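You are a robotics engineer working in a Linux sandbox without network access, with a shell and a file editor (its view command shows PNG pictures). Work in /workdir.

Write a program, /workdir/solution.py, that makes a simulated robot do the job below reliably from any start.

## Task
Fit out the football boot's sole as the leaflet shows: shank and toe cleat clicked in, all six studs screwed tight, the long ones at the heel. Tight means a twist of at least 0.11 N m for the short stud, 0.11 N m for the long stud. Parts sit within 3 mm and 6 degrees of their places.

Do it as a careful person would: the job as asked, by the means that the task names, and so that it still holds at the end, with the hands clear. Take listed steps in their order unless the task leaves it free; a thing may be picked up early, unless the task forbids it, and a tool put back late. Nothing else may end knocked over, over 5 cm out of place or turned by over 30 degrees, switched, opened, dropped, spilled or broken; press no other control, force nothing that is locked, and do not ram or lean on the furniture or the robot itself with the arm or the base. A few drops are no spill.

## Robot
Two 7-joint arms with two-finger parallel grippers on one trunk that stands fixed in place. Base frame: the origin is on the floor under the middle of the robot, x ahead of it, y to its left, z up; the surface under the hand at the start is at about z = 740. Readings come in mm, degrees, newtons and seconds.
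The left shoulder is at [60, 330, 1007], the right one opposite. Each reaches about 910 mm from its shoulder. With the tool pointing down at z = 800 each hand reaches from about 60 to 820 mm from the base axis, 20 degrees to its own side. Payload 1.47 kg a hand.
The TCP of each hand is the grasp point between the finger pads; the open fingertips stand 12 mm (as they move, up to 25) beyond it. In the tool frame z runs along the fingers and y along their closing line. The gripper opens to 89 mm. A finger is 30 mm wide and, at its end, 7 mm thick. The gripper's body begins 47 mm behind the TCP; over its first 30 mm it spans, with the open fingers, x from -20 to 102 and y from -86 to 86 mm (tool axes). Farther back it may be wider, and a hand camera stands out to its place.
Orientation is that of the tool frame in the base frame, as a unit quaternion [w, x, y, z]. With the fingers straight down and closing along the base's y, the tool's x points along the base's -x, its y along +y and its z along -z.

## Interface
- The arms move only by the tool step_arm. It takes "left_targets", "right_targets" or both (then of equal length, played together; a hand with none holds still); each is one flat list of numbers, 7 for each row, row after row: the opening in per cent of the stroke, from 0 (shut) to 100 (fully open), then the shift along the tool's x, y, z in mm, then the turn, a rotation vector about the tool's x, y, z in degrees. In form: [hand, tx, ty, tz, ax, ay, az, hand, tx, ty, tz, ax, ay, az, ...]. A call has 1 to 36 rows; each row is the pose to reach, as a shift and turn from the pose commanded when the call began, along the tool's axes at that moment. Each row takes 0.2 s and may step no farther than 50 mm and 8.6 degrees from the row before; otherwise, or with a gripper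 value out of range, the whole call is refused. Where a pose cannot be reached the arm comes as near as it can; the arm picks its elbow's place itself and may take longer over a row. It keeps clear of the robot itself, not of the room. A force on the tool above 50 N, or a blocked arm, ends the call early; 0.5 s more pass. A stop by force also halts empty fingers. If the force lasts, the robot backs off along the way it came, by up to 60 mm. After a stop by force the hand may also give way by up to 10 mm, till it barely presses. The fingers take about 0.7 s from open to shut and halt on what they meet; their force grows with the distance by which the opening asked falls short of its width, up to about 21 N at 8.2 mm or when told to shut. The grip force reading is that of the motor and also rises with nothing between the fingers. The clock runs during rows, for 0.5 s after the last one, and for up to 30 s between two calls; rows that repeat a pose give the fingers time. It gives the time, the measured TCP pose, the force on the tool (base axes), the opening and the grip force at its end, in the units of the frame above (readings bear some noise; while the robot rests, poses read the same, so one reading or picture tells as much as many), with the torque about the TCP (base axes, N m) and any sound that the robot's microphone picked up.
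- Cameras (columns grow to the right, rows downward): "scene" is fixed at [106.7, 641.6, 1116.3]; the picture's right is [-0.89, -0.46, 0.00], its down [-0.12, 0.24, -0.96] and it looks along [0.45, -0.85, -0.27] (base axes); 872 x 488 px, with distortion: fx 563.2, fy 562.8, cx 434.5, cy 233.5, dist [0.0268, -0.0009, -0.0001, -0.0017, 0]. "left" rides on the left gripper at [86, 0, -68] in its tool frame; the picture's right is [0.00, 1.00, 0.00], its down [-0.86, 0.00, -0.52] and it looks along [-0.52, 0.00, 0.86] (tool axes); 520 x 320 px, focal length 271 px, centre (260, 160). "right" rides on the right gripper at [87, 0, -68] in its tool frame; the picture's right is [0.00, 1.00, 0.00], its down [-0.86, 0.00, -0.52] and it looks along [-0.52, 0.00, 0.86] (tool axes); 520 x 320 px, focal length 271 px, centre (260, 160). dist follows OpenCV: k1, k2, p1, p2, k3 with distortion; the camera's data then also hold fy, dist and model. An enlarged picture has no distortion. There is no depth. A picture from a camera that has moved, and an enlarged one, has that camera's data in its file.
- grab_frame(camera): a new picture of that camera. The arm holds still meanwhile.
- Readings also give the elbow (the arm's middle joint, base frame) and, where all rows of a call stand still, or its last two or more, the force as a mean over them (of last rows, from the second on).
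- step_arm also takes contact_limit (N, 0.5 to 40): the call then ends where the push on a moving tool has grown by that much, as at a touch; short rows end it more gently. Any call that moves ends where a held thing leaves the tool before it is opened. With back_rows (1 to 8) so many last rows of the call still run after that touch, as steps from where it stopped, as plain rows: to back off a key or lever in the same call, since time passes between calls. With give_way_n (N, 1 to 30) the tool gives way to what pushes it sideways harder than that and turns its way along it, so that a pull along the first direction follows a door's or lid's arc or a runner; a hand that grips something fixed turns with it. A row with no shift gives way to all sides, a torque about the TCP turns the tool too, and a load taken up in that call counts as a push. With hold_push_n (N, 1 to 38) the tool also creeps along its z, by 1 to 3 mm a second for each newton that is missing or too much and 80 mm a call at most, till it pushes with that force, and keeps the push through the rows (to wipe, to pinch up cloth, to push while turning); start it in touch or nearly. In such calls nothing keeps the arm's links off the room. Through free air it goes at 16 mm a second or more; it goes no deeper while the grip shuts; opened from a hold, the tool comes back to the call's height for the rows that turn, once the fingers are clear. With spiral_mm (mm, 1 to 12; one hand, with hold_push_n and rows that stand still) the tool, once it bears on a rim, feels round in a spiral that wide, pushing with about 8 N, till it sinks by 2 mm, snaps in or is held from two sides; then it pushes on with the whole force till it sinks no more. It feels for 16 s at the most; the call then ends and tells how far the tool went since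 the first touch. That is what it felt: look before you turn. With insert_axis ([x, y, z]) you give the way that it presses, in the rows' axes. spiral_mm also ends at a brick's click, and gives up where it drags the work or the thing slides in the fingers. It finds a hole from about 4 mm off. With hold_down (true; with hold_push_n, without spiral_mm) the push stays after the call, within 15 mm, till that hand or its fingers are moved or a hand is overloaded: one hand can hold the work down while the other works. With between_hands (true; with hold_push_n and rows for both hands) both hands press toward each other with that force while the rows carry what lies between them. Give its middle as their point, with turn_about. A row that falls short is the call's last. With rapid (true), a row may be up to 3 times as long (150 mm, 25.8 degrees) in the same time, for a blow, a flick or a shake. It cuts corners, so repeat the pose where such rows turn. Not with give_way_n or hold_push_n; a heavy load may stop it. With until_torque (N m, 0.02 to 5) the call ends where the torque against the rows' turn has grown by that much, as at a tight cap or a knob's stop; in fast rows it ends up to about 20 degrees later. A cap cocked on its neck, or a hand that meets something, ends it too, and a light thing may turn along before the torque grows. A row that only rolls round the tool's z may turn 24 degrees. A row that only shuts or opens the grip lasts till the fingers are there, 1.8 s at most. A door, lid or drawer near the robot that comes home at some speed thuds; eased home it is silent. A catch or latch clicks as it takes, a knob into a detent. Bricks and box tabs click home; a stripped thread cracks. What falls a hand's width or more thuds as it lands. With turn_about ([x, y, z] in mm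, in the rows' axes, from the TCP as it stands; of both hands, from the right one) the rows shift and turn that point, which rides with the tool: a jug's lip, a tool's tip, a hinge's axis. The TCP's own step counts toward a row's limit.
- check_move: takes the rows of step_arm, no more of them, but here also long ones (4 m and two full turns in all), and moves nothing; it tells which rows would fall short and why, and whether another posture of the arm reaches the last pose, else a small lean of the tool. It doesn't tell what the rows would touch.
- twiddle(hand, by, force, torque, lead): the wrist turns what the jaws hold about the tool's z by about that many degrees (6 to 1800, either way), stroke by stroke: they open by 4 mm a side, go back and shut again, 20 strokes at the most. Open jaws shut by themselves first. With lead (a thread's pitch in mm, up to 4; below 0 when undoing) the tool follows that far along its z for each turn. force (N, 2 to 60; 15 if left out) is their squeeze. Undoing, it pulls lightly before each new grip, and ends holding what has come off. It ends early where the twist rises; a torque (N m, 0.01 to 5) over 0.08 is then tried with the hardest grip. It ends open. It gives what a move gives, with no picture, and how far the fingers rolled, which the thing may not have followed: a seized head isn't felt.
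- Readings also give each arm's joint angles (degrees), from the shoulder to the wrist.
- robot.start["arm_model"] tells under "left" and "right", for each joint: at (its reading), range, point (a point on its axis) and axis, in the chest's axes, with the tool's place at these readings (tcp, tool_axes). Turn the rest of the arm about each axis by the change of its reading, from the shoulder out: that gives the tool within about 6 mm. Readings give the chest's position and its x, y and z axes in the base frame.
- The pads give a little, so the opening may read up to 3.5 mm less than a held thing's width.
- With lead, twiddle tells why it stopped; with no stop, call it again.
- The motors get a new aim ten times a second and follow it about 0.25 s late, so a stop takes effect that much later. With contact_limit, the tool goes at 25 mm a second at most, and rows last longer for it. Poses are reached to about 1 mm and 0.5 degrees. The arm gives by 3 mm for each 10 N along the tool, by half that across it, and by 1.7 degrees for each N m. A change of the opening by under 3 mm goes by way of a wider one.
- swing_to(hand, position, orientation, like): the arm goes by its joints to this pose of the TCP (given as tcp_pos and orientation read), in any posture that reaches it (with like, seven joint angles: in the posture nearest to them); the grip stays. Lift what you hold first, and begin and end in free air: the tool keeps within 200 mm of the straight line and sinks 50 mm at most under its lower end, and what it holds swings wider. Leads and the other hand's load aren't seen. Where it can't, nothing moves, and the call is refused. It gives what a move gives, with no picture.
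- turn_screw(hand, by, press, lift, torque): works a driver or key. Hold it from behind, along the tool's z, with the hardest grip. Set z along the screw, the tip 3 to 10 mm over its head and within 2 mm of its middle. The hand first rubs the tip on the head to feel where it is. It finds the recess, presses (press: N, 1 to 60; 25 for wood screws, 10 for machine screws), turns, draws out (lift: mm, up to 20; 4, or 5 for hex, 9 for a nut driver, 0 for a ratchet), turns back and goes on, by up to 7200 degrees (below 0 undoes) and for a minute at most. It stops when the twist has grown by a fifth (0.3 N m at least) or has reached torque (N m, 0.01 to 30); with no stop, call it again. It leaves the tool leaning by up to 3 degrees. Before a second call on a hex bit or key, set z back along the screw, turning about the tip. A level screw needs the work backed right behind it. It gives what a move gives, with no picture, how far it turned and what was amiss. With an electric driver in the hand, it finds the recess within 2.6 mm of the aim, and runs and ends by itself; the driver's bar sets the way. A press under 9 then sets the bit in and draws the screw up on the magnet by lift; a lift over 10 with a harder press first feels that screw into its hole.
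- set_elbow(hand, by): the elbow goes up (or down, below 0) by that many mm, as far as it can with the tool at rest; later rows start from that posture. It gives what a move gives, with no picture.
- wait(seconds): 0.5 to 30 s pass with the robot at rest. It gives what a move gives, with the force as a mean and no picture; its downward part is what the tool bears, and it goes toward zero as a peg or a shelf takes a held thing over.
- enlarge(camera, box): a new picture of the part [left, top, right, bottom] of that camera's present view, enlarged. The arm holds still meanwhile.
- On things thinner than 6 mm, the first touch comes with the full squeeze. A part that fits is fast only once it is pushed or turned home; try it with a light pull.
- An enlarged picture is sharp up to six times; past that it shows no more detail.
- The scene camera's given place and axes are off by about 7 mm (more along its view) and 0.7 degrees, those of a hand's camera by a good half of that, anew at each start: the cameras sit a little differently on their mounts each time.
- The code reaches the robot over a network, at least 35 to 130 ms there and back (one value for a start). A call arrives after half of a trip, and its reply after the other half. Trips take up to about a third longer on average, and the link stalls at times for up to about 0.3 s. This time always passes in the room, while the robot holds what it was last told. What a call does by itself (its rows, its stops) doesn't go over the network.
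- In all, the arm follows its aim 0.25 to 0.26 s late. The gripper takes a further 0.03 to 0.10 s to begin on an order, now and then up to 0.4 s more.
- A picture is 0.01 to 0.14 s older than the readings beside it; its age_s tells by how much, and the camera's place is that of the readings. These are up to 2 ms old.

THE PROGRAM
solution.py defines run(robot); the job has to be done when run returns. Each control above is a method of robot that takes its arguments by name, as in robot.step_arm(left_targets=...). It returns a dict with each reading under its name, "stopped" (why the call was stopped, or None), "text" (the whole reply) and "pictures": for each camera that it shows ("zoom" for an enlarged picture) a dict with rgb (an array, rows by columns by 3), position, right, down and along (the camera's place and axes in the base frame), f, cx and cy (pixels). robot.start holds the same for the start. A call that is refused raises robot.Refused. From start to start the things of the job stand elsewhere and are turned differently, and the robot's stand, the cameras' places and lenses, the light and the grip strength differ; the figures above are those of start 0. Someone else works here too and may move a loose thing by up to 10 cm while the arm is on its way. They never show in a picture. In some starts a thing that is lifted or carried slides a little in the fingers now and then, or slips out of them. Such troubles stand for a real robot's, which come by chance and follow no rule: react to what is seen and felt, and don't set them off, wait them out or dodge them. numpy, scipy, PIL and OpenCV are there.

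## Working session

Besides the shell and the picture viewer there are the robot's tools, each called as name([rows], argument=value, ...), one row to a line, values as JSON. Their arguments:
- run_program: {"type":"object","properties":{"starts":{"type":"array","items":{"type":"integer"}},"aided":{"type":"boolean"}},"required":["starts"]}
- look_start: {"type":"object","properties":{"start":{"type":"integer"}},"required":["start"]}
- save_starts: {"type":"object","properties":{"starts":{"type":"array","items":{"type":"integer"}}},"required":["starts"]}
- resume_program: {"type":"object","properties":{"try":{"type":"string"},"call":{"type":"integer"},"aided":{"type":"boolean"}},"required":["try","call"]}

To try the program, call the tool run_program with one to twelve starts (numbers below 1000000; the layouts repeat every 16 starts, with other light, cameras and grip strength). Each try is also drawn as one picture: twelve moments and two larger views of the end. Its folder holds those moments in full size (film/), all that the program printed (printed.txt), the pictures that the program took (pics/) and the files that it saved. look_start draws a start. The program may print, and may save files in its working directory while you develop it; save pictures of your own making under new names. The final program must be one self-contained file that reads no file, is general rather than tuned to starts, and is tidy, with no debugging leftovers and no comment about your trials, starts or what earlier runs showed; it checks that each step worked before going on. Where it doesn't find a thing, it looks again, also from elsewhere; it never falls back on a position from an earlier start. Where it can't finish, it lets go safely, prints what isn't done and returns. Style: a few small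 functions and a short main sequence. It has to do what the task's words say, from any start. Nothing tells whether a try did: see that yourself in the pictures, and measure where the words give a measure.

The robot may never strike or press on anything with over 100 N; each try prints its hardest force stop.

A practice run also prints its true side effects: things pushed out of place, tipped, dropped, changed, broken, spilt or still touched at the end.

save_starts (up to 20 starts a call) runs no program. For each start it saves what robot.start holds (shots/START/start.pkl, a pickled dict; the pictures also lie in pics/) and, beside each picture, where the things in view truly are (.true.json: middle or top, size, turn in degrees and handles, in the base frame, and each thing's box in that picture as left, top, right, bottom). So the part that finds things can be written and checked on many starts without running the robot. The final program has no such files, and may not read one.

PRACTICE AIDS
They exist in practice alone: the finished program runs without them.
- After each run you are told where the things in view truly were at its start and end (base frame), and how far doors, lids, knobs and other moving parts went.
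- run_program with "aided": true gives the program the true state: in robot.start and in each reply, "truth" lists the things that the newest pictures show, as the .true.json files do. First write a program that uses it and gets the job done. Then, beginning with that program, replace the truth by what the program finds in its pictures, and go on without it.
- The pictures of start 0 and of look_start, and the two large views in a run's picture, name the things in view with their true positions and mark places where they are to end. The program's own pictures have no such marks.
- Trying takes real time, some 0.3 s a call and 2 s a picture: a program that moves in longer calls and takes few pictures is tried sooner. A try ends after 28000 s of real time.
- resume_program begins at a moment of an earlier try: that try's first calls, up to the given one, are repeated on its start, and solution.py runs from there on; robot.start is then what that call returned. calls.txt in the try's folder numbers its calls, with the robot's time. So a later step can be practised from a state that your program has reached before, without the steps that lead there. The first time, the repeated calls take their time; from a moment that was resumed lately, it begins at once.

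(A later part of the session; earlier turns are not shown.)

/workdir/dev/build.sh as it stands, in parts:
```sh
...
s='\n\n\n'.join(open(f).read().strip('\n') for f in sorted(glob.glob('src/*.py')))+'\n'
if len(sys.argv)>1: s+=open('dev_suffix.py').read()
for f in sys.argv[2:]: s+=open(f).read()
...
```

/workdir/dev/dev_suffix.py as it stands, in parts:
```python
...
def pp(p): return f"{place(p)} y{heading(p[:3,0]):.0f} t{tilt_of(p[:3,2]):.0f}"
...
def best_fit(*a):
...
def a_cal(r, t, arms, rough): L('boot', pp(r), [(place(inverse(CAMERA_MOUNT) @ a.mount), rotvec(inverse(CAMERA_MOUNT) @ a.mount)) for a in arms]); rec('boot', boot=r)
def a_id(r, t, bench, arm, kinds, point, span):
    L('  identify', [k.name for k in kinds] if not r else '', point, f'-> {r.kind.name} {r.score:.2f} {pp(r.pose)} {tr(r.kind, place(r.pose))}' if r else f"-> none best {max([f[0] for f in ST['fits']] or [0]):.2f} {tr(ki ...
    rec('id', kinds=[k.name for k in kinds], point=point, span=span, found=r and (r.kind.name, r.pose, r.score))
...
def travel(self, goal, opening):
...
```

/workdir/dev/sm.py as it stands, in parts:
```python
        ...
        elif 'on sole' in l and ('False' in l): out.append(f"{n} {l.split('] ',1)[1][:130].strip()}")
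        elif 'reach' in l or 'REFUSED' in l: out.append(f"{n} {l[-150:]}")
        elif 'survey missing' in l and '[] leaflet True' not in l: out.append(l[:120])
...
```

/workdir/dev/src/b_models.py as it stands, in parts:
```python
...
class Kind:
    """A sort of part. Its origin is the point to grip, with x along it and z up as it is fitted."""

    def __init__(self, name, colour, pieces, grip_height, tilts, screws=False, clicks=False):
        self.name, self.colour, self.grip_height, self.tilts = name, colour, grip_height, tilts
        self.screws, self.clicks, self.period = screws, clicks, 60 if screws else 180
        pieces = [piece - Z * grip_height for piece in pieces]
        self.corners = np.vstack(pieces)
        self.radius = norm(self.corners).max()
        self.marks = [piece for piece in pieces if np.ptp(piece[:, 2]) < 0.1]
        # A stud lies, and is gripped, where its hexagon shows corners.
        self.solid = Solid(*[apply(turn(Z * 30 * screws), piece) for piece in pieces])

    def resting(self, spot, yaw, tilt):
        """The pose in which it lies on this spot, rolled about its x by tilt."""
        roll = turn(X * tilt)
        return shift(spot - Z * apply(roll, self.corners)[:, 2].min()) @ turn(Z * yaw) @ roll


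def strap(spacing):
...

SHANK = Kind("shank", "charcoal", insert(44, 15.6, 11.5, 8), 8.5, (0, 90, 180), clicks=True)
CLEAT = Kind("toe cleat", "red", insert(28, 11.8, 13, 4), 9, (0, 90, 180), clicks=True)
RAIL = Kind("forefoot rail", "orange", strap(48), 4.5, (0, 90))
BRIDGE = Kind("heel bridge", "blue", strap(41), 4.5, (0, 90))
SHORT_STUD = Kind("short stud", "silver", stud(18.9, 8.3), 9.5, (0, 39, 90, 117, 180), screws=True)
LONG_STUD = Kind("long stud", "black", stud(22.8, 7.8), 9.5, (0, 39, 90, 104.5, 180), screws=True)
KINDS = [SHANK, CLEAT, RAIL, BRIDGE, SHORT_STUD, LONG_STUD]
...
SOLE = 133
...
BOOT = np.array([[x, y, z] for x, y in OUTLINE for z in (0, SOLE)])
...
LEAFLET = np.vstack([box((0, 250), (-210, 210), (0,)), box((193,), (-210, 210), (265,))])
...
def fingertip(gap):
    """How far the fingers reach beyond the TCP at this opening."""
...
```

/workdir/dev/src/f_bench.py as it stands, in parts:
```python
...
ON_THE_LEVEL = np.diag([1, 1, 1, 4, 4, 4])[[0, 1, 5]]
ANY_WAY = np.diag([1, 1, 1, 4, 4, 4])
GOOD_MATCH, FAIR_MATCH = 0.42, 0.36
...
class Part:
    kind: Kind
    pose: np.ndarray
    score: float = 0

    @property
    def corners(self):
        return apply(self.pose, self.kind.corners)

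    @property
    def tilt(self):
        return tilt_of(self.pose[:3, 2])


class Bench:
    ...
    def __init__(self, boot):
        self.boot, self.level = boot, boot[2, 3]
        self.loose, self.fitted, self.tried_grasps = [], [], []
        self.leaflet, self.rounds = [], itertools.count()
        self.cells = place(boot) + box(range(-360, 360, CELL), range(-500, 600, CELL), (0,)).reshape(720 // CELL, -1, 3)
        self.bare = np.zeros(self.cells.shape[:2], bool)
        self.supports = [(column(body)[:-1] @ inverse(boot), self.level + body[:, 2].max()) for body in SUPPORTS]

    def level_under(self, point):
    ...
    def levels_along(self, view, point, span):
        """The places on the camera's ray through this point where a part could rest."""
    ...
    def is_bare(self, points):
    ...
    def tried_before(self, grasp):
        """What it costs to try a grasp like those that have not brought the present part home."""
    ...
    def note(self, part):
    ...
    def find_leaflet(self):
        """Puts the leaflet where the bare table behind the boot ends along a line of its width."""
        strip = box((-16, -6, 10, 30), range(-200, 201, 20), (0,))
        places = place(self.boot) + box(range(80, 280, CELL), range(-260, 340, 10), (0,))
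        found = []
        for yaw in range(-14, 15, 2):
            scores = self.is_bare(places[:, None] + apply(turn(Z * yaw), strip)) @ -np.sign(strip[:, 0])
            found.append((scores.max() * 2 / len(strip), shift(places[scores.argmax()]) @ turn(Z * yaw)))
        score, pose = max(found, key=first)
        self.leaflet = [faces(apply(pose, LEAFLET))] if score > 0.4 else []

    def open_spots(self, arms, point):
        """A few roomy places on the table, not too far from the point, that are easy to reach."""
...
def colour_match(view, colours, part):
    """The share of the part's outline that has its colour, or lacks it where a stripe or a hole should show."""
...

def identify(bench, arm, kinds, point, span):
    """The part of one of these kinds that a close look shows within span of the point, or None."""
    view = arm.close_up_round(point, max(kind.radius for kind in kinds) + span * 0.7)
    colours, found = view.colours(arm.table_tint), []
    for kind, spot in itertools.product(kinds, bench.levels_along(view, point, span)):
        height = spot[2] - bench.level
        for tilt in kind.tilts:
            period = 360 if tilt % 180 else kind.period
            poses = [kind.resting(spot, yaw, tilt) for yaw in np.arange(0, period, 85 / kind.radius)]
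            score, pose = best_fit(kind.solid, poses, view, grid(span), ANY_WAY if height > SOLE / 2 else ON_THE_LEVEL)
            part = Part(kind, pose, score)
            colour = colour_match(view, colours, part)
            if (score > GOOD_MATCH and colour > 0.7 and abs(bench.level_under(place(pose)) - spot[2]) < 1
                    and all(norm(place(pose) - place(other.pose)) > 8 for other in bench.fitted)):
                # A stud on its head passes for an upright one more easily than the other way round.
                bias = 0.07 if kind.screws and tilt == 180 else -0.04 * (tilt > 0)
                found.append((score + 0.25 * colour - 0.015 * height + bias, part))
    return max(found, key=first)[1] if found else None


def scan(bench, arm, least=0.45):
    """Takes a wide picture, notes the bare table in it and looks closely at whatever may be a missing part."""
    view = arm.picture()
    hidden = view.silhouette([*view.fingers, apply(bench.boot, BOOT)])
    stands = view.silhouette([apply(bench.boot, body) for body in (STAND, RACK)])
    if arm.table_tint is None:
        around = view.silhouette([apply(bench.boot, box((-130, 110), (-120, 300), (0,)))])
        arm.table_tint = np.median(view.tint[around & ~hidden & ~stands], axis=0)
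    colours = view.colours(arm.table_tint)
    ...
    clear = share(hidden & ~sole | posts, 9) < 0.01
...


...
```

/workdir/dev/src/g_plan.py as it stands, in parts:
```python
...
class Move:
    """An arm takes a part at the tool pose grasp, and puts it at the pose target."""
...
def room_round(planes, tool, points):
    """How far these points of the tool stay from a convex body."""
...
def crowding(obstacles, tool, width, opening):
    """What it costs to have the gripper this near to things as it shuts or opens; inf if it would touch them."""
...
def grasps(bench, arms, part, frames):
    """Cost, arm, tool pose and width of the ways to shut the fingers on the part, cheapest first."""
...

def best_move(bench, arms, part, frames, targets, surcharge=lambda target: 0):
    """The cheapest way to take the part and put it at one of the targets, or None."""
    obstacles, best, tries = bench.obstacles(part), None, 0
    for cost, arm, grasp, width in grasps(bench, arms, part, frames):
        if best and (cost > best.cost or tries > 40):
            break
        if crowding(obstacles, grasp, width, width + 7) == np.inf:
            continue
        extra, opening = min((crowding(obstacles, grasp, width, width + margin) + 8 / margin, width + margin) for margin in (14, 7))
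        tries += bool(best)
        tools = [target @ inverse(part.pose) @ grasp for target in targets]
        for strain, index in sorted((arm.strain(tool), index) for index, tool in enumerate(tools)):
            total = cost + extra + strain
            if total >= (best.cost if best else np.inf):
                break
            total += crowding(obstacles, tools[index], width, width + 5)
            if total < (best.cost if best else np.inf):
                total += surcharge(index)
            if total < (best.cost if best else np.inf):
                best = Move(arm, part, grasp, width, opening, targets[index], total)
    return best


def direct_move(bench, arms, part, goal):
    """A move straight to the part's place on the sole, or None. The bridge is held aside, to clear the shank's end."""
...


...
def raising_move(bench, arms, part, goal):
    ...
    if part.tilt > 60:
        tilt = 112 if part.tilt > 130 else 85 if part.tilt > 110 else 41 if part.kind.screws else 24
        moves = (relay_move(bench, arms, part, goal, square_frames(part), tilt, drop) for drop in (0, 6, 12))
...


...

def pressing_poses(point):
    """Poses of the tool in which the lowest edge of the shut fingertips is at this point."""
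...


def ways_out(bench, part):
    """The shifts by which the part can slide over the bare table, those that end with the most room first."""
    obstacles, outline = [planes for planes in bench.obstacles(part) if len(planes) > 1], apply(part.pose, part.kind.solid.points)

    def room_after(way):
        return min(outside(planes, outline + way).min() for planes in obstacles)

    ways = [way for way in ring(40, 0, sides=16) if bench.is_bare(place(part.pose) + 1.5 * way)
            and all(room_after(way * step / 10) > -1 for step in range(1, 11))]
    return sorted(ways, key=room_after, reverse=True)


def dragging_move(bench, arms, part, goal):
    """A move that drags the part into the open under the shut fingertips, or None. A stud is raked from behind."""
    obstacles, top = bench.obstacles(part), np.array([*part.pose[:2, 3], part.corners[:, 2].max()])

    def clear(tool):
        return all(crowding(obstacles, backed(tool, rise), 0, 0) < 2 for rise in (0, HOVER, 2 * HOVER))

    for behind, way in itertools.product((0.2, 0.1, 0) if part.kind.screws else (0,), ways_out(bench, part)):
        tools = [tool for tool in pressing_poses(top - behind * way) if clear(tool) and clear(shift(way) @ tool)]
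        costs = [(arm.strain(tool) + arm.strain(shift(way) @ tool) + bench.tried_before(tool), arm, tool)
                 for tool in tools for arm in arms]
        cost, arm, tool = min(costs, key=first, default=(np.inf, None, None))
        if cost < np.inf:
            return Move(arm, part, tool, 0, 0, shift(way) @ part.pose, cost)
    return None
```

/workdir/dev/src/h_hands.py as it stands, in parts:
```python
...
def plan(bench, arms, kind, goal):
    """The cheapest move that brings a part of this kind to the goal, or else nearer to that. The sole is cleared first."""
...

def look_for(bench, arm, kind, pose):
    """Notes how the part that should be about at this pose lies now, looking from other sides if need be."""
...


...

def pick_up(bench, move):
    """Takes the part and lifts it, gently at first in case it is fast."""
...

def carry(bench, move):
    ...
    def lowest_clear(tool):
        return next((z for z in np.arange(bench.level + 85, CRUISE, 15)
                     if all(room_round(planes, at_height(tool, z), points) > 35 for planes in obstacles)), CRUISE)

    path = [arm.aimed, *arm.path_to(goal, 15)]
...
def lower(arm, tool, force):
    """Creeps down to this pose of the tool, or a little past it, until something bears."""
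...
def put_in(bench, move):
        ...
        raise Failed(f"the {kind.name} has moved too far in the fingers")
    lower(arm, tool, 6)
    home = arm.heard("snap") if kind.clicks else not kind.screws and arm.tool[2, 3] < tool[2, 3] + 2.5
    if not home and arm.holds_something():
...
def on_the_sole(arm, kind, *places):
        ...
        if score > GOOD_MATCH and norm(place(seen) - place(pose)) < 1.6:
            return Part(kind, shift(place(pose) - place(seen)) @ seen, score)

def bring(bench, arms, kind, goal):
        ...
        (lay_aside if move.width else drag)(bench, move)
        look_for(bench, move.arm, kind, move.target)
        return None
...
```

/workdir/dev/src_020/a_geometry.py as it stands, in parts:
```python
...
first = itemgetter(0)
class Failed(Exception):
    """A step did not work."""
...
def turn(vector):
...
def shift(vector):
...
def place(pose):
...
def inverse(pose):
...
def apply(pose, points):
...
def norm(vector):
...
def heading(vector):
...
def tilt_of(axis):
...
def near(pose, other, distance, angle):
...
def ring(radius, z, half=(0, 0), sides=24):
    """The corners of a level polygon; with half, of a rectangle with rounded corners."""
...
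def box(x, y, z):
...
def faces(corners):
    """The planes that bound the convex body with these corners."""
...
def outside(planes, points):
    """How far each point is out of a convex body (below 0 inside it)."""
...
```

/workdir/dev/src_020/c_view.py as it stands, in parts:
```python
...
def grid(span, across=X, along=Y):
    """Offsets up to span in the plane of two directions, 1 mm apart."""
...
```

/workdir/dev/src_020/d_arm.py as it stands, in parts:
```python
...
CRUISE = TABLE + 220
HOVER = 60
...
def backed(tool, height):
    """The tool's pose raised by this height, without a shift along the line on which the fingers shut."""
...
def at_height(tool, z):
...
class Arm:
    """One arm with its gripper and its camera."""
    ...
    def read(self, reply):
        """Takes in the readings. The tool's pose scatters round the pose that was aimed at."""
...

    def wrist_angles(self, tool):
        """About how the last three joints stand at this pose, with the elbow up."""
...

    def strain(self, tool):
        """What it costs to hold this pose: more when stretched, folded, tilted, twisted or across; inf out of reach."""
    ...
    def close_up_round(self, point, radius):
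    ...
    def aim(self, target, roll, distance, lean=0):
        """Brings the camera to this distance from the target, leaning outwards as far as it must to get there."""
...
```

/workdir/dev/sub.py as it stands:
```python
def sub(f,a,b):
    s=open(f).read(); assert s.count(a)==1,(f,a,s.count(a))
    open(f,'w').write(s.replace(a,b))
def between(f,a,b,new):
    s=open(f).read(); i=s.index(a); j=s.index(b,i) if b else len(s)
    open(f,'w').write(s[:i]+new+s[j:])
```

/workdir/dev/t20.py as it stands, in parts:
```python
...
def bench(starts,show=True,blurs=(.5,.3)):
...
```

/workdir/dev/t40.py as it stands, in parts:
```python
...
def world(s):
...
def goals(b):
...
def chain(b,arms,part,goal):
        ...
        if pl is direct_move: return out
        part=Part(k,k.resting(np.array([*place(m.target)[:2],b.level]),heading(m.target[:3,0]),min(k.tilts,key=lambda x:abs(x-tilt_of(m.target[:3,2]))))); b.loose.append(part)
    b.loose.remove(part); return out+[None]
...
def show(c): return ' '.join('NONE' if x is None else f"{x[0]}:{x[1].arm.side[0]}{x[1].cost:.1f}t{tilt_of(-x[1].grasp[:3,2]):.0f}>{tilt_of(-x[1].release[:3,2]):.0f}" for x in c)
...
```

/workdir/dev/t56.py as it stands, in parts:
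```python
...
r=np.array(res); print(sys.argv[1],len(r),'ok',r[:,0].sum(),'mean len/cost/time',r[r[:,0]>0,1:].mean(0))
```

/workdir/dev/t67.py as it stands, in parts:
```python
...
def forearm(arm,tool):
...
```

View /workdir/runs/023_start129/film/10_2012s.png

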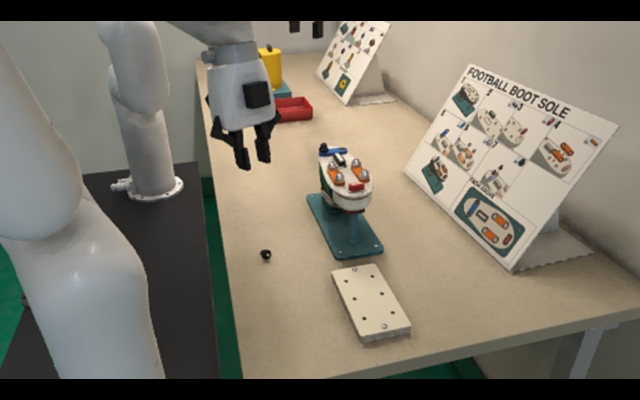

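```bash
cd /workdir/dev; export OMP_NUM_THREADS=1 OPENBLAS_NUM_THREADS=1; cp -r src src_023; python3 - <<'E'
from sub import *
between('src/d_arm.py','    def wrist_angles','    def strain','''    def forearm(self, tool):
        """About how the forearm's axes stand at this pose, with the elbow up. Its x points to the wrist."""
        wrist = self.wrist(tool)
        droop = np.degrees(np.arccos(min((wrist @ wrist + 351 ** 2 - 298 ** 2) / (2 * 351 * norm(wrist)), 1))) + 13
        return (turn(Z * heading(wrist)) @ turn(Y * (tilt_of(wrist) - 90 + droop)))[:3, :3]

    def wrist_angles(self, tool):
        """About how the last three joints stand at this pose."""
        x, y, z = tool[:3, :3].T
        hand = self.forearm(tool).T @ np.array([z, -y, x]).T
        return np.degrees([np.arctan2(-hand[1, 0], -hand[2, 0]), np.arccos(hand[0, 0]), np.arctan2(-hand[0, 1], hand[0, 2])])

    def clears(self, bodies, tool):
        """Whether the forearm, and the wrist's motor that stands out from it, keep off these bodies at this pose."""
        along, z = self.forearm(tool)[:, 0], tool[:3, 2]
        axle = np.cross(z, along) / norm(np.cross(z, along))
        wrist = place(tool) - 247 * z - 76 * np.cross(axle, z)
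        points = [wrist, wrist + 70 * axle, wrist - 70 * axle, wrist - 100 * along, wrist - 200 * along]
        return all(outside(planes, np.array(points)).min() > 70 for planes in bodies)

''')
# bench
sub('src/f_bench.py','''    score: float = 0
''','''    views: tuple = ()
''')
sub('src/f_bench.py','''        self.leaflet, self.rounds = [], itertools.count()
''','''        self.landmarks = [np.array([[0, 0, 1, -self.level]]), faces(apply(boot, BOOT * [1, 1, 1.2]))]
        self.leaflet, self.rounds = [], itertools.count()
''')
sub('src/f_bench.py','''        self.leaflet = [faces(apply(pose, LEAFLET))] if score > 0.4 else []
''','''        self.leaflet = [faces(apply(pose, LEAFLET))] if score > 0.4 else []
        self.landmarks += self.leaflet
''')
between('src/f_bench.py','def identify','def scan','''def identify(bench, arm, kinds, point, span, earlier=()):
    """The part of one of these kinds that a close look shows within span of the point, or None.

    Earlier views of that part help to tell which way up it lies.
    """
    view = arm.close_up_round(point, max(kind.radius for kind in kinds) + span * 0.7)
    colours, found = view.colours(arm.table_tint), []
    for kind, spot in itertools.product(kinds, bench.levels_along(view, point, span)):
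        height = spot[2] - bench.level
        for tilt in kind.tilts:
            period = 360 if tilt % 180 else kind.period
            poses = [kind.resting(spot, yaw, tilt) for yaw in np.arange(0, period, 85 / kind.radius)]
            score, pose = best_fit(kind.solid, poses, view, grid(span), ANY_WAY if height > SOLE / 2 else ON_THE_LEVEL)
            colour = colour_match(view, colours, Part(kind, pose))
            if (score > GOOD_MATCH and colour > 0.7 and abs(bench.level_under(place(pose)) - spot[2]) < 1
                    and all(norm(place(pose) - place(other.pose)) > 8 for other in bench.fitted)):
                scores = {other: best_fit(kind.solid, [pose], other, grid(3), ON_THE_LEVEL)[0] for other in earlier}
                part = Part(kind, pose, (view, *[other for other in earlier[:2] if scores[other] > FAIR_MATCH]))
                # A stud on its head passes for an upright one more easily than the other way round.
                bias = 0.07 if kind.screws and tilt == 180 else -0.04 * (tilt > 0)
                found.append((np.mean([score, *scores.values()]) + 0.25 * colour - 0.015 * height + bias, part))
    return max(found, key=first)[1] if found else None


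''')
sub('src/h_hands.py','return Part(kind, shift(place(pose) - place(seen)) @ seen, score)','return Part(kind, shift(place(pose) - place(seen)) @ seen)')
between('src/h_hands.py','def look_for','def pick_up','''def look_for(bench, arm, expected):
    """Notes how the expected part lies now, looking from other sides if need be."""
    for roll in (None, 0, 90, -90):
        with suppress(Failed):
            if roll is not None:
                arm.aim(place(expected.pose), roll, 200)
            part = identify(bench, arm, [expected.kind], place(expected.pose), 15, expected.views)
            if part:
                bench.note(part)
                return part
    raise Failed(f"the {expected.kind.name} is not where it was expected")


def approach(bench, arms, kind, goal):
    """Brings a hand over a part, and returns a move that rests on a fresh look, if possible from where it begins."""
    move = plan(bench, arms, kind, goal)
    for looks in range(1, 6):
        arm, hover = move.arm, backed(move.grasp, HOVER)
        arm.travel(hover, move.opening)
        bench.loose.remove(move.part)
        part = look_for(bench, arm, move.part)
        move = plan(bench, arms, kind, goal)
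        if move.part is part and (looks > 3 or move.arm is arm and near(hover, backed(move.grasp, HOVER), 20, 15)):
            return move
    raise Failed(f"the looks at the {kind.name} disagree")


''')
sub('src/h_hands.py','look_for(bench, move.arm, kind, move.target)','look_for(bench, move.arm, Part(kind, move.target))')
sub('src/h_hands.py','''        return next((z for z in np.arange(bench.level + 85, CRUISE, 15)
                     if all(room_round(planes, at_height(tool, z), points) > 35 for planes in obstacles)), CRUISE)
''','''        poses = (at_height(tool, z) for z in np.arange(bench.level + 85, CRUISE, 15))
        return next((pose[2, 3] for pose in poses if arm.clears(bench.landmarks, pose)
                     and all(room_round(planes, pose, points) > 35 for planes in obstacles)), CRUISE)
''')
# planner
sub('src/g_plan.py','''        if crowding(obstacles, grasp, width, width + 7) == np.inf:
''','''        if crowding(obstacles, grasp, width, width + 7) == np.inf or not arm.clears(bench.landmarks, grasp):
''')
sub('src/g_plan.py','''            if total < (best.cost if best else np.inf):
                total += surcharge(index)
            if total < (best.cost if best else np.inf):
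                best = Move(arm, part, grasp, width, opening, targets[index], total)
''','''            if total < best.cost and arm.clears(bench.landmarks, tools[index]):
                move = Move(arm, part, grasp, width, opening, targets[index], total + surcharge(index))
                best = move if move.cost < best.cost else best
''')
between('src/g_plan.py','def best_move','def direct_move','''def best_move(bench, arms, part, frames, targets, surcharge=lambda target: 0):
    """The cheapest way to take the part and put it at one of the targets, or None."""
    obstacles, best, least, tries = bench.obstacles(part), None, np.inf, 0
    for cost, arm, grasp, width in grasps(bench, arms, part, frames):
        if cost > least or tries > 40:
            break
        if crowding(obstacles, grasp, width, width + 7) == np.inf or not arm.clears(bench.landmarks, grasp):
            continue
        extra, opening = min((crowding(obstacles, grasp, width, width + margin) + 8 / margin, width + margin) for margin in (14, 7))
        tries += bool(best)
        tools = [target @ inverse(part.pose) @ grasp for target in targets]
        for total, index in sorted((cost + extra + arm.strain(tool), index) for index, tool in enumerate(tools)):
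            if total >= least:
                break
            total += crowding(obstacles, tools[index], width, width + 5)
            if total < least and arm.clears(bench.landmarks, tools[index]) and total + surcharge(index) < least:
                least = total + surcharge(index)
                best = Move(arm, part, grasp, width, opening, targets[index], least)
    return best


''')
sub('src/g_plan.py','tilt = 112 if part.tilt > 130 else 85 if part.tilt > 110 else 41 if part.kind.screws else 24','tilt = 112 if part.tilt > 130 else 85 if part.tilt > 110 else part.kind.safe_tilt')
between('src/g_plan.py','def ways_out','def dragging_move','''def ways_out(bench, part):
    """The shifts by which the part can slide over the bare table, those that end with the most room first."""
    obstacles, outline = [planes for planes in bench.obstacles(part) if len(planes) > 1], apply(part.pose, part.kind.solid.points)

    def rooms_after(way):
        return np.array([outside(planes, outline + way).min() for planes in obstacles])

    least = np.minimum(rooms_after(0), 0) - 1
    ways = [way for way in ring(40, 0, sides=16) if bench.is_bare(place(part.pose) + 1.5 * way)
            and all((rooms_after(way * step / 10) > least).all() for step in range(1, 11))]
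    return sorted(ways, key=lambda way: -rooms_after(way).min())


''')
sub('src/g_plan.py','''                 for tool in tools for arm in arms]
        cost, arm, tool''','''                 for tool in tools for arm in arms if all(arm.clears(bench.landmarks, pose) for pose in (tool, shift(way) @ tool))]
        cost, arm, tool''')
# kinds
sub('src/b_models.py','''    """A sort of part. Its origin is the point to grip, with x along it and z up as it is fitted."""

    def __init__(self, name, colour, pieces, grip_height, tilts, screws=False, clicks=False):
        self.name, self.colour, self.grip_height, self.tilts = name, colour, grip_height, tilts
''','''    """A sort of part. Its origin is the point to grip, with x along it and z up as it is fitted.

    It can rest at any of the tilts; let go at safe_tilt, it comes to lie so that it can be fitted.
    """

    def __init__(self, name, colour, pieces, grip_height, tilts, safe_tilt, screws=False, clicks=False):
        self.name, self.colour, self.grip_height, self.tilts, self.safe_tilt = name, colour, grip_height, tilts, safe_tilt
''')
sub('src/b_models.py','8.5, (0, 90, 180), clicks','8.5, (0, 90, 180), 35, clicks')
sub('src/b_models.py','9, (0, 90, 180), clicks','9, (0, 90, 180), 24, clicks')
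sub('src/b_models.py','strap(48), 4.5, (0, 90))','strap(48), 4.5, (0, 90), 50)')
sub('src/b_models.py','strap(41), 4.5, (0, 90))','strap(41), 4.5, (0, 90), 50)')
sub('src/b_models.py','117, 180), screws','117, 180), 41, screws')
sub('src/b_models.py','104.5, 180), screws','104.5, 180), 41, screws')
# dev suffix
sub('dev_suffix.py','def a_id(r, t, bench, arm, kinds, point, span):','def a_id(r, t, bench, arm, kinds, point, span, earlier=()):\n    if r: r.score = [f[0] for f in ST["fits"] if f[1] is r.pose][0]')
sub('dev_suffix.py',"{r.score:.2f} {pp(r.pose)}","{r.score:.2f}/{len(earlier)} {pp(r.pose)}")
E
grep -n "\.score" src/*.py; ./build.sh dev
cat > t69.py <<'E'
from t40 import *
# the three failures of 023
arms,b=world(3); G=list(goals(b))
for yaw in (-29,151):
    b.loose=[p for p in b.loose if p.kind not in (RAIL,SHANK,CLEAT)]
    q=Part(RAIL,RAIL.resting(np.array([486,222,b.level]),yaw,90)); t0=time.time(); print('rail on edge',show(chain(b,arms,q,G[3][2])),round(time.time()-t0))
arms,b=world(14); G=list(goals(b)); b.loose=[p for p in b.loose if p.kind not in (RAIL,SHANK,CLEAT)]
q=Part(RAIL,RAIL.resting(np.array([598.5,-147.6,b.level]),39,0)); t0=time.time(); c=chain(b,arms,q,G[3][2]); print('rail leaning',show(c),place(c[0][1].target) if c[0] else '',round(time.time()-t0))
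arms,b=world(1); G=list(goals(b)); b.loose=[]
for x,y,yaw in ((275.7,-3.5,-145),(271.2,-6.9,-155)):
    q=Part(LONG_STUD,LONG_STUD.resting(np.array([x,y,b.level]),yaw,104.5)); t0=time.time(); c=chain(b,arms,q,G[10][2]); print('stud',show(c),[place(x[1].target).round() for x in c if x],round(time.time()-t0))
E
(timeout 560 python3 t69.py > o1.txt 2>&1 &  timeout 560 python3 t40.py 0 1 2 3 4 5 6 7 8 9 10 11 12 13 14 15 > o2.txt 2>&1; wait); cat o1.txt o2.txt
```

```text
1445 lines
rail on edge rai:l4.6t10>30 rai:l6.3t0>40 rai:l7.1t10>30 rai:l6.3t0>40 rai:l7.1t10>30 rai:l6.3t0>40 NONE 25
rail on edge rai:l5.0t20>20 rai:l5.4t20>20 rai:l7.0t10>30 rai:l7.2t0>40 rai:l6.6t10>30 rai:l4.8t20>20 NONE 9
rail leaning NONE  11
stud rai:r14.6t10>54 dir:r4.9t0>39 [array([ 583., -131.,  749.]), array([465., 136., 889.])] 4
stud rai:r14.6t10>54 dir:r4.9t0>39 [array([ 583., -131.,  749.]), array([465., 136., 889.])] 3
layout 0 11 True
layout 1 11 True
layout 2 11 True
layout 3 11 True
  forefoot rail t0 [488. 172. 745.] cle:l14.9t24>24 dir:l3.4t0>0 [array([453., 279.])] 18s
  short stud t90 [ 463. -131.  749.] cle:r6.3t25>25 rai:l14.8t0>49 dir:r4.4t20>19 [array([ 353., -201.]), array([ 573., -261.])] 18s
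  short stud t90 [ 407. -134.  749.] cle:r1.9t0>0 rai:r18.0t0>49 dir:l4.4t20>19 [array([333., -61.]), array([373., 359.])] 11s
layout 4 11 True
  short stud t90 [ 491. -216.  748.] cle:r11.5t30>30 rai:r14.8t0>49 dir:r5.0t0>39 [array([ 353., -221.]), array([ 593., -301.])] 19s
  long stud t104 [ 403. -330.  749.] rai:r20.2t10>54 dir:r5.0t0>39 [array([ 593., -301.])] 5s
layout 5 11 True
layout 6 11 True
  toe cleat t180 [571. 324. 745.] cle:l2.1t0>0 rai:l10.2t30>38 rai:r11.7t10>56 dir:r1.3t0>0 [array([443., 349.]), array([ 563., -131.]), array([ 623., -211.])] 19s
layout 7 11 True
layout 8 11 True
  short stud t0 [ 361. -114.  750.] cle:r4.6t0>0 dir:r1.6t0>0 [array([ 523., -171.])] 25s
layout 9 11 True
layout 10 11 True
  short stud t0 [ 418. -265.  750.] cle:r4.8t0>0 dir:r1.6t0>0 [array([ 543., -151.])] 28s
layout 11 11 True
  forefoot rail t0 [716.   8. 745.] cle:l12.3t5>5 dir:l3.1t0>0 [array([553., 379.])] 16s
layout 12 11 True
  long stud t104 [ 529. -228.  749.] rai:r15.8t10>54 dir:r5.9t10>29 [array([ 593., -151.])] 4s
layout 13 11 True
  forefoot rail t0 [400. -40. 745.] cle:r15.9t25>25 dir:r3.8t0>0 [array([313., -91.])] 19s
  short stud t90 [ 393. -284.  749.] rai:r18.5t0>49 dir:l4.6t20>19 [array([393., 249.])] 3s
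  long stud t104 [ 468. -382.  750.] rai:r19.3t10>54 dir:l4.9t20>19 [array([393., 249.])] 4s
layout 14 11 True
layout 15 11 True
  short stud t90 [ 441. -182.  749.] cle:r8.4t24>24 rai:l14.1t39>10 dir:r4.5t20>19 [array([ 543., -251.]), array([283., -91.])] 38s
```

```bash
cd /workdir/dev; export OMP_NUM_THREADS=1 OPENBLAS_NUM_THREADS=1; python3 - <<'E'
from sub import *
between('src/g_plan.py','def pressing_poses','def ways_out','''def pressing_poses(part, way):
    """Sets of tool poses that put an edge of the shut fingertips on the part's top; on a stud, at its back if they can."""
    top = np.array([*part.pose[:2, 3], part.corners[:, 2].max()])
    tools = [turn(Z * yaw) @ turn(Y * (180 + pitch)) @ turn(X * roll)
             for yaw, pitch, roll in box(range(0, 360, 15), range(-40, 41, 10), range(-48, 49, 8))]
    edges = [apply(tool, [*-np.sign(tool[2, :2].round(3)) * (15, 7), fingertip(0)]) for tool in tools]
    end = 0.6 * part.kind.radius * part.pose[:3, 0]
    for offset in (-0.2 * way, -0.1 * way, 0) if part.kind.screws else (0, end, -end):
        yield [shift(top + offset - edge) @ tool for tool, edge in zip(tools, edges)]


''')
between('src/g_plan.py','def dragging_move',None,'''def dragging_move(bench, arms, part, goal):
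    """A move that drags the part into the open under the shut fingertips, or None."""
    obstacles = bench.obstacles(part)

    def clear(tool):
        return all(crowding(obstacles, backed(tool, rise), 0, 0) < 2 for rise in (0, HOVER, 2 * HOVER))

    def cost(arm, tool):
        return arm.strain(tool) + bench.tried_before(tool) if arm.clears(bench.landmarks, tool) else np.inf

    for way in ways_out(bench, part):
        for tools in pressing_poses(part, way):
            moves = [Move(arm, part, tool, 0, 0, shift(way) @ part.pose, cost(arm, tool) + cost(arm, shift(way) @ tool))
                     for tool in tools if clear(tool) and clear(shift(way) @ tool) for arm in arms]
            if any(move.cost < np.inf for move in moves):
                return min(moves, key=lambda move: move.cost)
    return None
''')
sub('t40.py',"min(k.tilts,key=lambda x:abs(x-tilt_of(m.target[:3,2])))","0 if not k.screws and tilt_of(m.target[:3,2])<60 else min(k.tilts,key=lambda x:abs(x-tilt_of(m.target[:3,2])))")
E
(timeout 560 python3 t69.py > o1.txt 2>&1; timeout 400 python3 t62.py mc0.pkl > o3.txt 2>&1 ) &  timeout 560 python3 t62.py mc8.pkl > o2.txt 2>&1; wait; cat o1.txt; cat o3.txt o2.txt | grep -c then; cat o3.txt o2.txt | grep -v "then direct\|then clear"
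```

```text
rail on edge rai:l4.6t10>30 dir:l4.3t0>0 2
rail on edge rai:l5.0t20>20 dir:l3.1t0>0 1
rail leaning dra:r7.6t49>49 cle:r12.1t0>0 dir:r3.8t0>0 [ 631.76 -169.82  744.74] 20
stud rai:r14.6t10>54 dir:r4.9t0>39 [array([ 583., -131.,  749.]), array([465., 136., 889.])] 3
stud rai:r14.6t10>54 dir:r4.9t0>39 [array([ 583., -131.,  749.]), array([465., 136., 889.])] 3
31
13 short stud [ 80. -28.] right cost 4.1 tilt 26 way [ 8. 39.] 1s then None
```

```bash
cd /workdir/dev; for s in 130 137; do n=$(grep "did not go in" ../runs/023_start$s/log.txt | head -1 | sed 's/^\[\([0-9]*\).*/\1/'); ./lg.sh 023 $s $((n-28)) $((n+12)) 210 | grep -v "^.*plan toe.*xxx"; echo; done; ./lg.sh 020 113 120 150 210 | grep -v plan; echo;  n=$(grep "does not sit" ../runs/023_start137/log.txt | head -1 | sed 's/^\[\([0-9]*\).*/\1/'); ./lg.sh 023 137 $((n-16)) $((n+12)) 210
```

```text
[89 180s] left {'contact_limit': 6} [595.1, -7.8, 902] F [-0.8, -0.5, 0.3] gap 16.1 ['heard: snap', " 17 (left hand): CONTACT"]
[89 180s] lowered, off [ 0.2 0.1 -0.2]
[92 183s] on sole shank True score 0.81 off [0.1 0.6 0. ] yaw -0.2 | true [595, -8, 879] y90 t0
[92 183s] DONE shank real 466
[92 183s] plan toe cleat at [620.9 195.3 749.1] y-3 t0 left cost 5.3 tilt 10->10 roll [-5. 26. 16.]->[-8. 63. 46.] side 0 depth 3.0 w 11.7/26 to [ 590.9 -127.1 882.1] y-0 t0 0s
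[95 188s] identify [620.9 195.3 749.1] -> toe cleat 0.76 [622.2 195.8 749.1] y-3 t0 | true [622, 196, 747] y88 t0 1s
[95 188s] plan toe cleat at [622.2 195.8 749.1] y-3 t0 left cost 4.7 tilt 10->10 roll [-5. 26. 16.]->[-8. 63. 46.] side -0 depth 3.0 w 11.7/26 to [ 590.9 -127.1 882.1] y-0 t0 0s
[104 202s] picked gap 11.9 of 11.7
[109 210s] in hand toe cleat score 0.67 slide [-1.7 -0. 1.1] pitch -2.5 gap 11.9 used False expected [ 590.4 -125.7 905. ] y-0 t0 | true [590, -126, 903] y90 t1
[114 219s] left {'contact_limit': 6} [587.1, -127.3, 903.2] F [-0.2, 0, 0.6] gap 11.9 [" 17 (left hand): CONTACT"]
[114 219s] lowered, off [ 0.3 -0.2 0.3]
[115 228s] left {'hold_push_n': 14, 'spiral_mm': 4} [586.5, -126.1, 904.1] F [-0.5, -0.1, 1.5] gap 11.9 [' [-0.7, 1.1, 0.8]', ' 3 (left hand): SANK; ']
[117 231s] put_in FAILED: the toe cleat did not go in
[121 238s] on sole toe cleat True score 0.74 off [-0.9 0.3 0. ] yaw 0.4 | true [591, -127, 881] y90 t0
[121 238s] plan toe cleat at [ 590.9 -127.1 882.1] y0 t0 right cost 1.2 tilt 0->0 roll [ -0. 59. -21.]->[ -0. 59. -21.] side -0 depth 3.0 w 11.7/26 to [ 590.9 -127.1 882.1] y-0 t0 0s
[123 240s] identify [ 590.9 -127.1 882.1] -> toe cleat 0.77 [ 590.1 -126.6 883.5] y0 t1 | true [591, -127, 881] y90 t0 3s
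[123 240s] plan toe cleat at [ 590.1 -126.6 883.5] y0 t1 right cost 0.8 tilt 1->0 roll [ 0. 60. -21.]->[ -0. 59. -21.] side -0 depth 3.0 w 11.7/26 to [ 590.9 -127.1 882.1] y-0 t0 0s

[93 202s] on sole shank True score 0.82 off [0.1 0.3 0. ] yaw 0.7 | true [545, -8, 879] y91 t0
[93 202s] DONE shank real 513
[93 202s] plan toe cleat at [705.8 9.5 749.2] y77 t0 right cost 6.0 tilt 20->20 roll [-23. 45. 69.]->[ 19. 29. -42.] side 4 depth 3.0 w 11.7/26 to [ 542.1 -127.1 882.2] y1 t0 0s
[95 207s] REFUSED swing_to was refused: it found no way there; nothing moved
[98 214s] identify [705.8 9.5 749.2] -> toe cleat 0.74 [706.6 9.9 749.2] y77 t0 | true [706, 10, 747] y166 t0 1s
[98 214s] plan toe cleat at [706.6 9.9 749.2] y77 t0 right cost 5.6 tilt 20->20 roll [-23. 45. 69.]->[ 19. 29. -42.] side 4 depth 3.0 w 11.7/26 to [ 542.1 -127.1 882.2] y1 t0 0s
[107 228s] picked gap 11.9 of 11.7
[111 234s] in hand toe cleat score 0.67 slide [-0.9 0. 0.9] pitch -1.1 gap 11.9 used False expected [ 543.4 -126.3 905.3] y1 t0 | true [543, -126, 903] y91 t1
[116 242s] right {'contact_limit': 6} [536.8, -127.3, 904.7] F [-0.4, 0.1, 1.4] gap 11.9 [" 17 (right hand): CONTACT"]
[116 242s] lowered, off [-0.7 -0.2 0.9]
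[117 250s] right {'hold_push_n': 14, 'spiral_mm': 4} [535.6, -127.4, 904.8] F [-0.4, -0.2, -0.3] gap 11.9 [' [-1.3, -0.4, 0.2]', ' 3 (right hand): SANK; ']
[119 253s] put_in FAILED: the toe cleat did not go in
[123 259s] on sole toe cleat False score 0.71 off [-1.8 -0.4 0. ] yaw -0.4 | true [541, -127, 881] y89 t0
[124 259s] identify [ 542.1 -127.1 882.2] -> toe cleat 0.72 [ 540.8 -127.4 883.3] y0 t1 | true [541, -127, 881] y89 t0 3s
[124 259s] plan toe cleat at [ 540.8 -127.4 883.3] y0 t1 right cost 1.3 tilt 1->0 roll [ -0. 57. -22.]->[ -0. 56. -22.] side -0 depth 3.0 w 11.7/26 to [ 542.1 -127.1 882.2] y1 t0 0s
[126 264s] identify [ 540.8 -127.4 883.3] -> toe cleat 0.76 [ 540.1 -127.2 883.6] y0 t1 | true [541, -127, 881] y89 t0 4s
[126 264s] plan toe cleat at [ 540.1 -127.2 883.6] y0 t1 right cost 0.9 tilt 1->0 roll [ 0. 57. -23.]->[ -0. 56. -22.] side -0 depth 3.0 w 11.7/26 to [ 542.1 -127.1 882.2] y1 t0 0s

[126 222s] picked gap 12.3 of 11.7
[130 229s] in hand toe cleat score 0.68 slide [-2. 0. 2.6] pitch -2.0 gap 12.3 used False expected [440.4 -26.6 903.1] y180 t0 
[135 238s] left {'contact_limit': 6} [436, -27, 903.1] F [0.7, -0.3, -0.6] gap 12.3 [" 16 (left hand): CONTACT"]
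[135 238s] lowered, off [-0.8 0.3 -0.1]
[136 246s] left {'hold_push_n': 14, 'spiral_mm': 4} [434.8, -27.2, 903.7] F [0.6, 0.3, 0.8] gap 12.3 [' [-1.4, -0.1, 0.4]', ' 3 (left hand): SANK; ']
[138 249s] put_in FAILED: the toe cleat did not go in
[142 257s] on sole toe cleat True score 0.69 off [-0.8 -0.4 0. ] yaw -0.0 
[144 260s] identify [440.8 -27.3 882.2] -> toe cleat 0.78 [440.3 -27.5 883.2] y179 t1 2s
```

```bash
cd /workdir/dev; python3 - <<'E'
from sub import *
sub('src/h_hands.py','    lower(arm, tool, 6)\n','    lower(arm, tool, 10 if kind.clicks else 6)\n')
s=open('sm.py').read()
s=s.replace("elif 'reach' in l or","elif 'leant' in l or 'reach' in l or")
open('sm.py','w').write(s)
E
./build.sh dev x_force.py
```

```text
1466 lines
```

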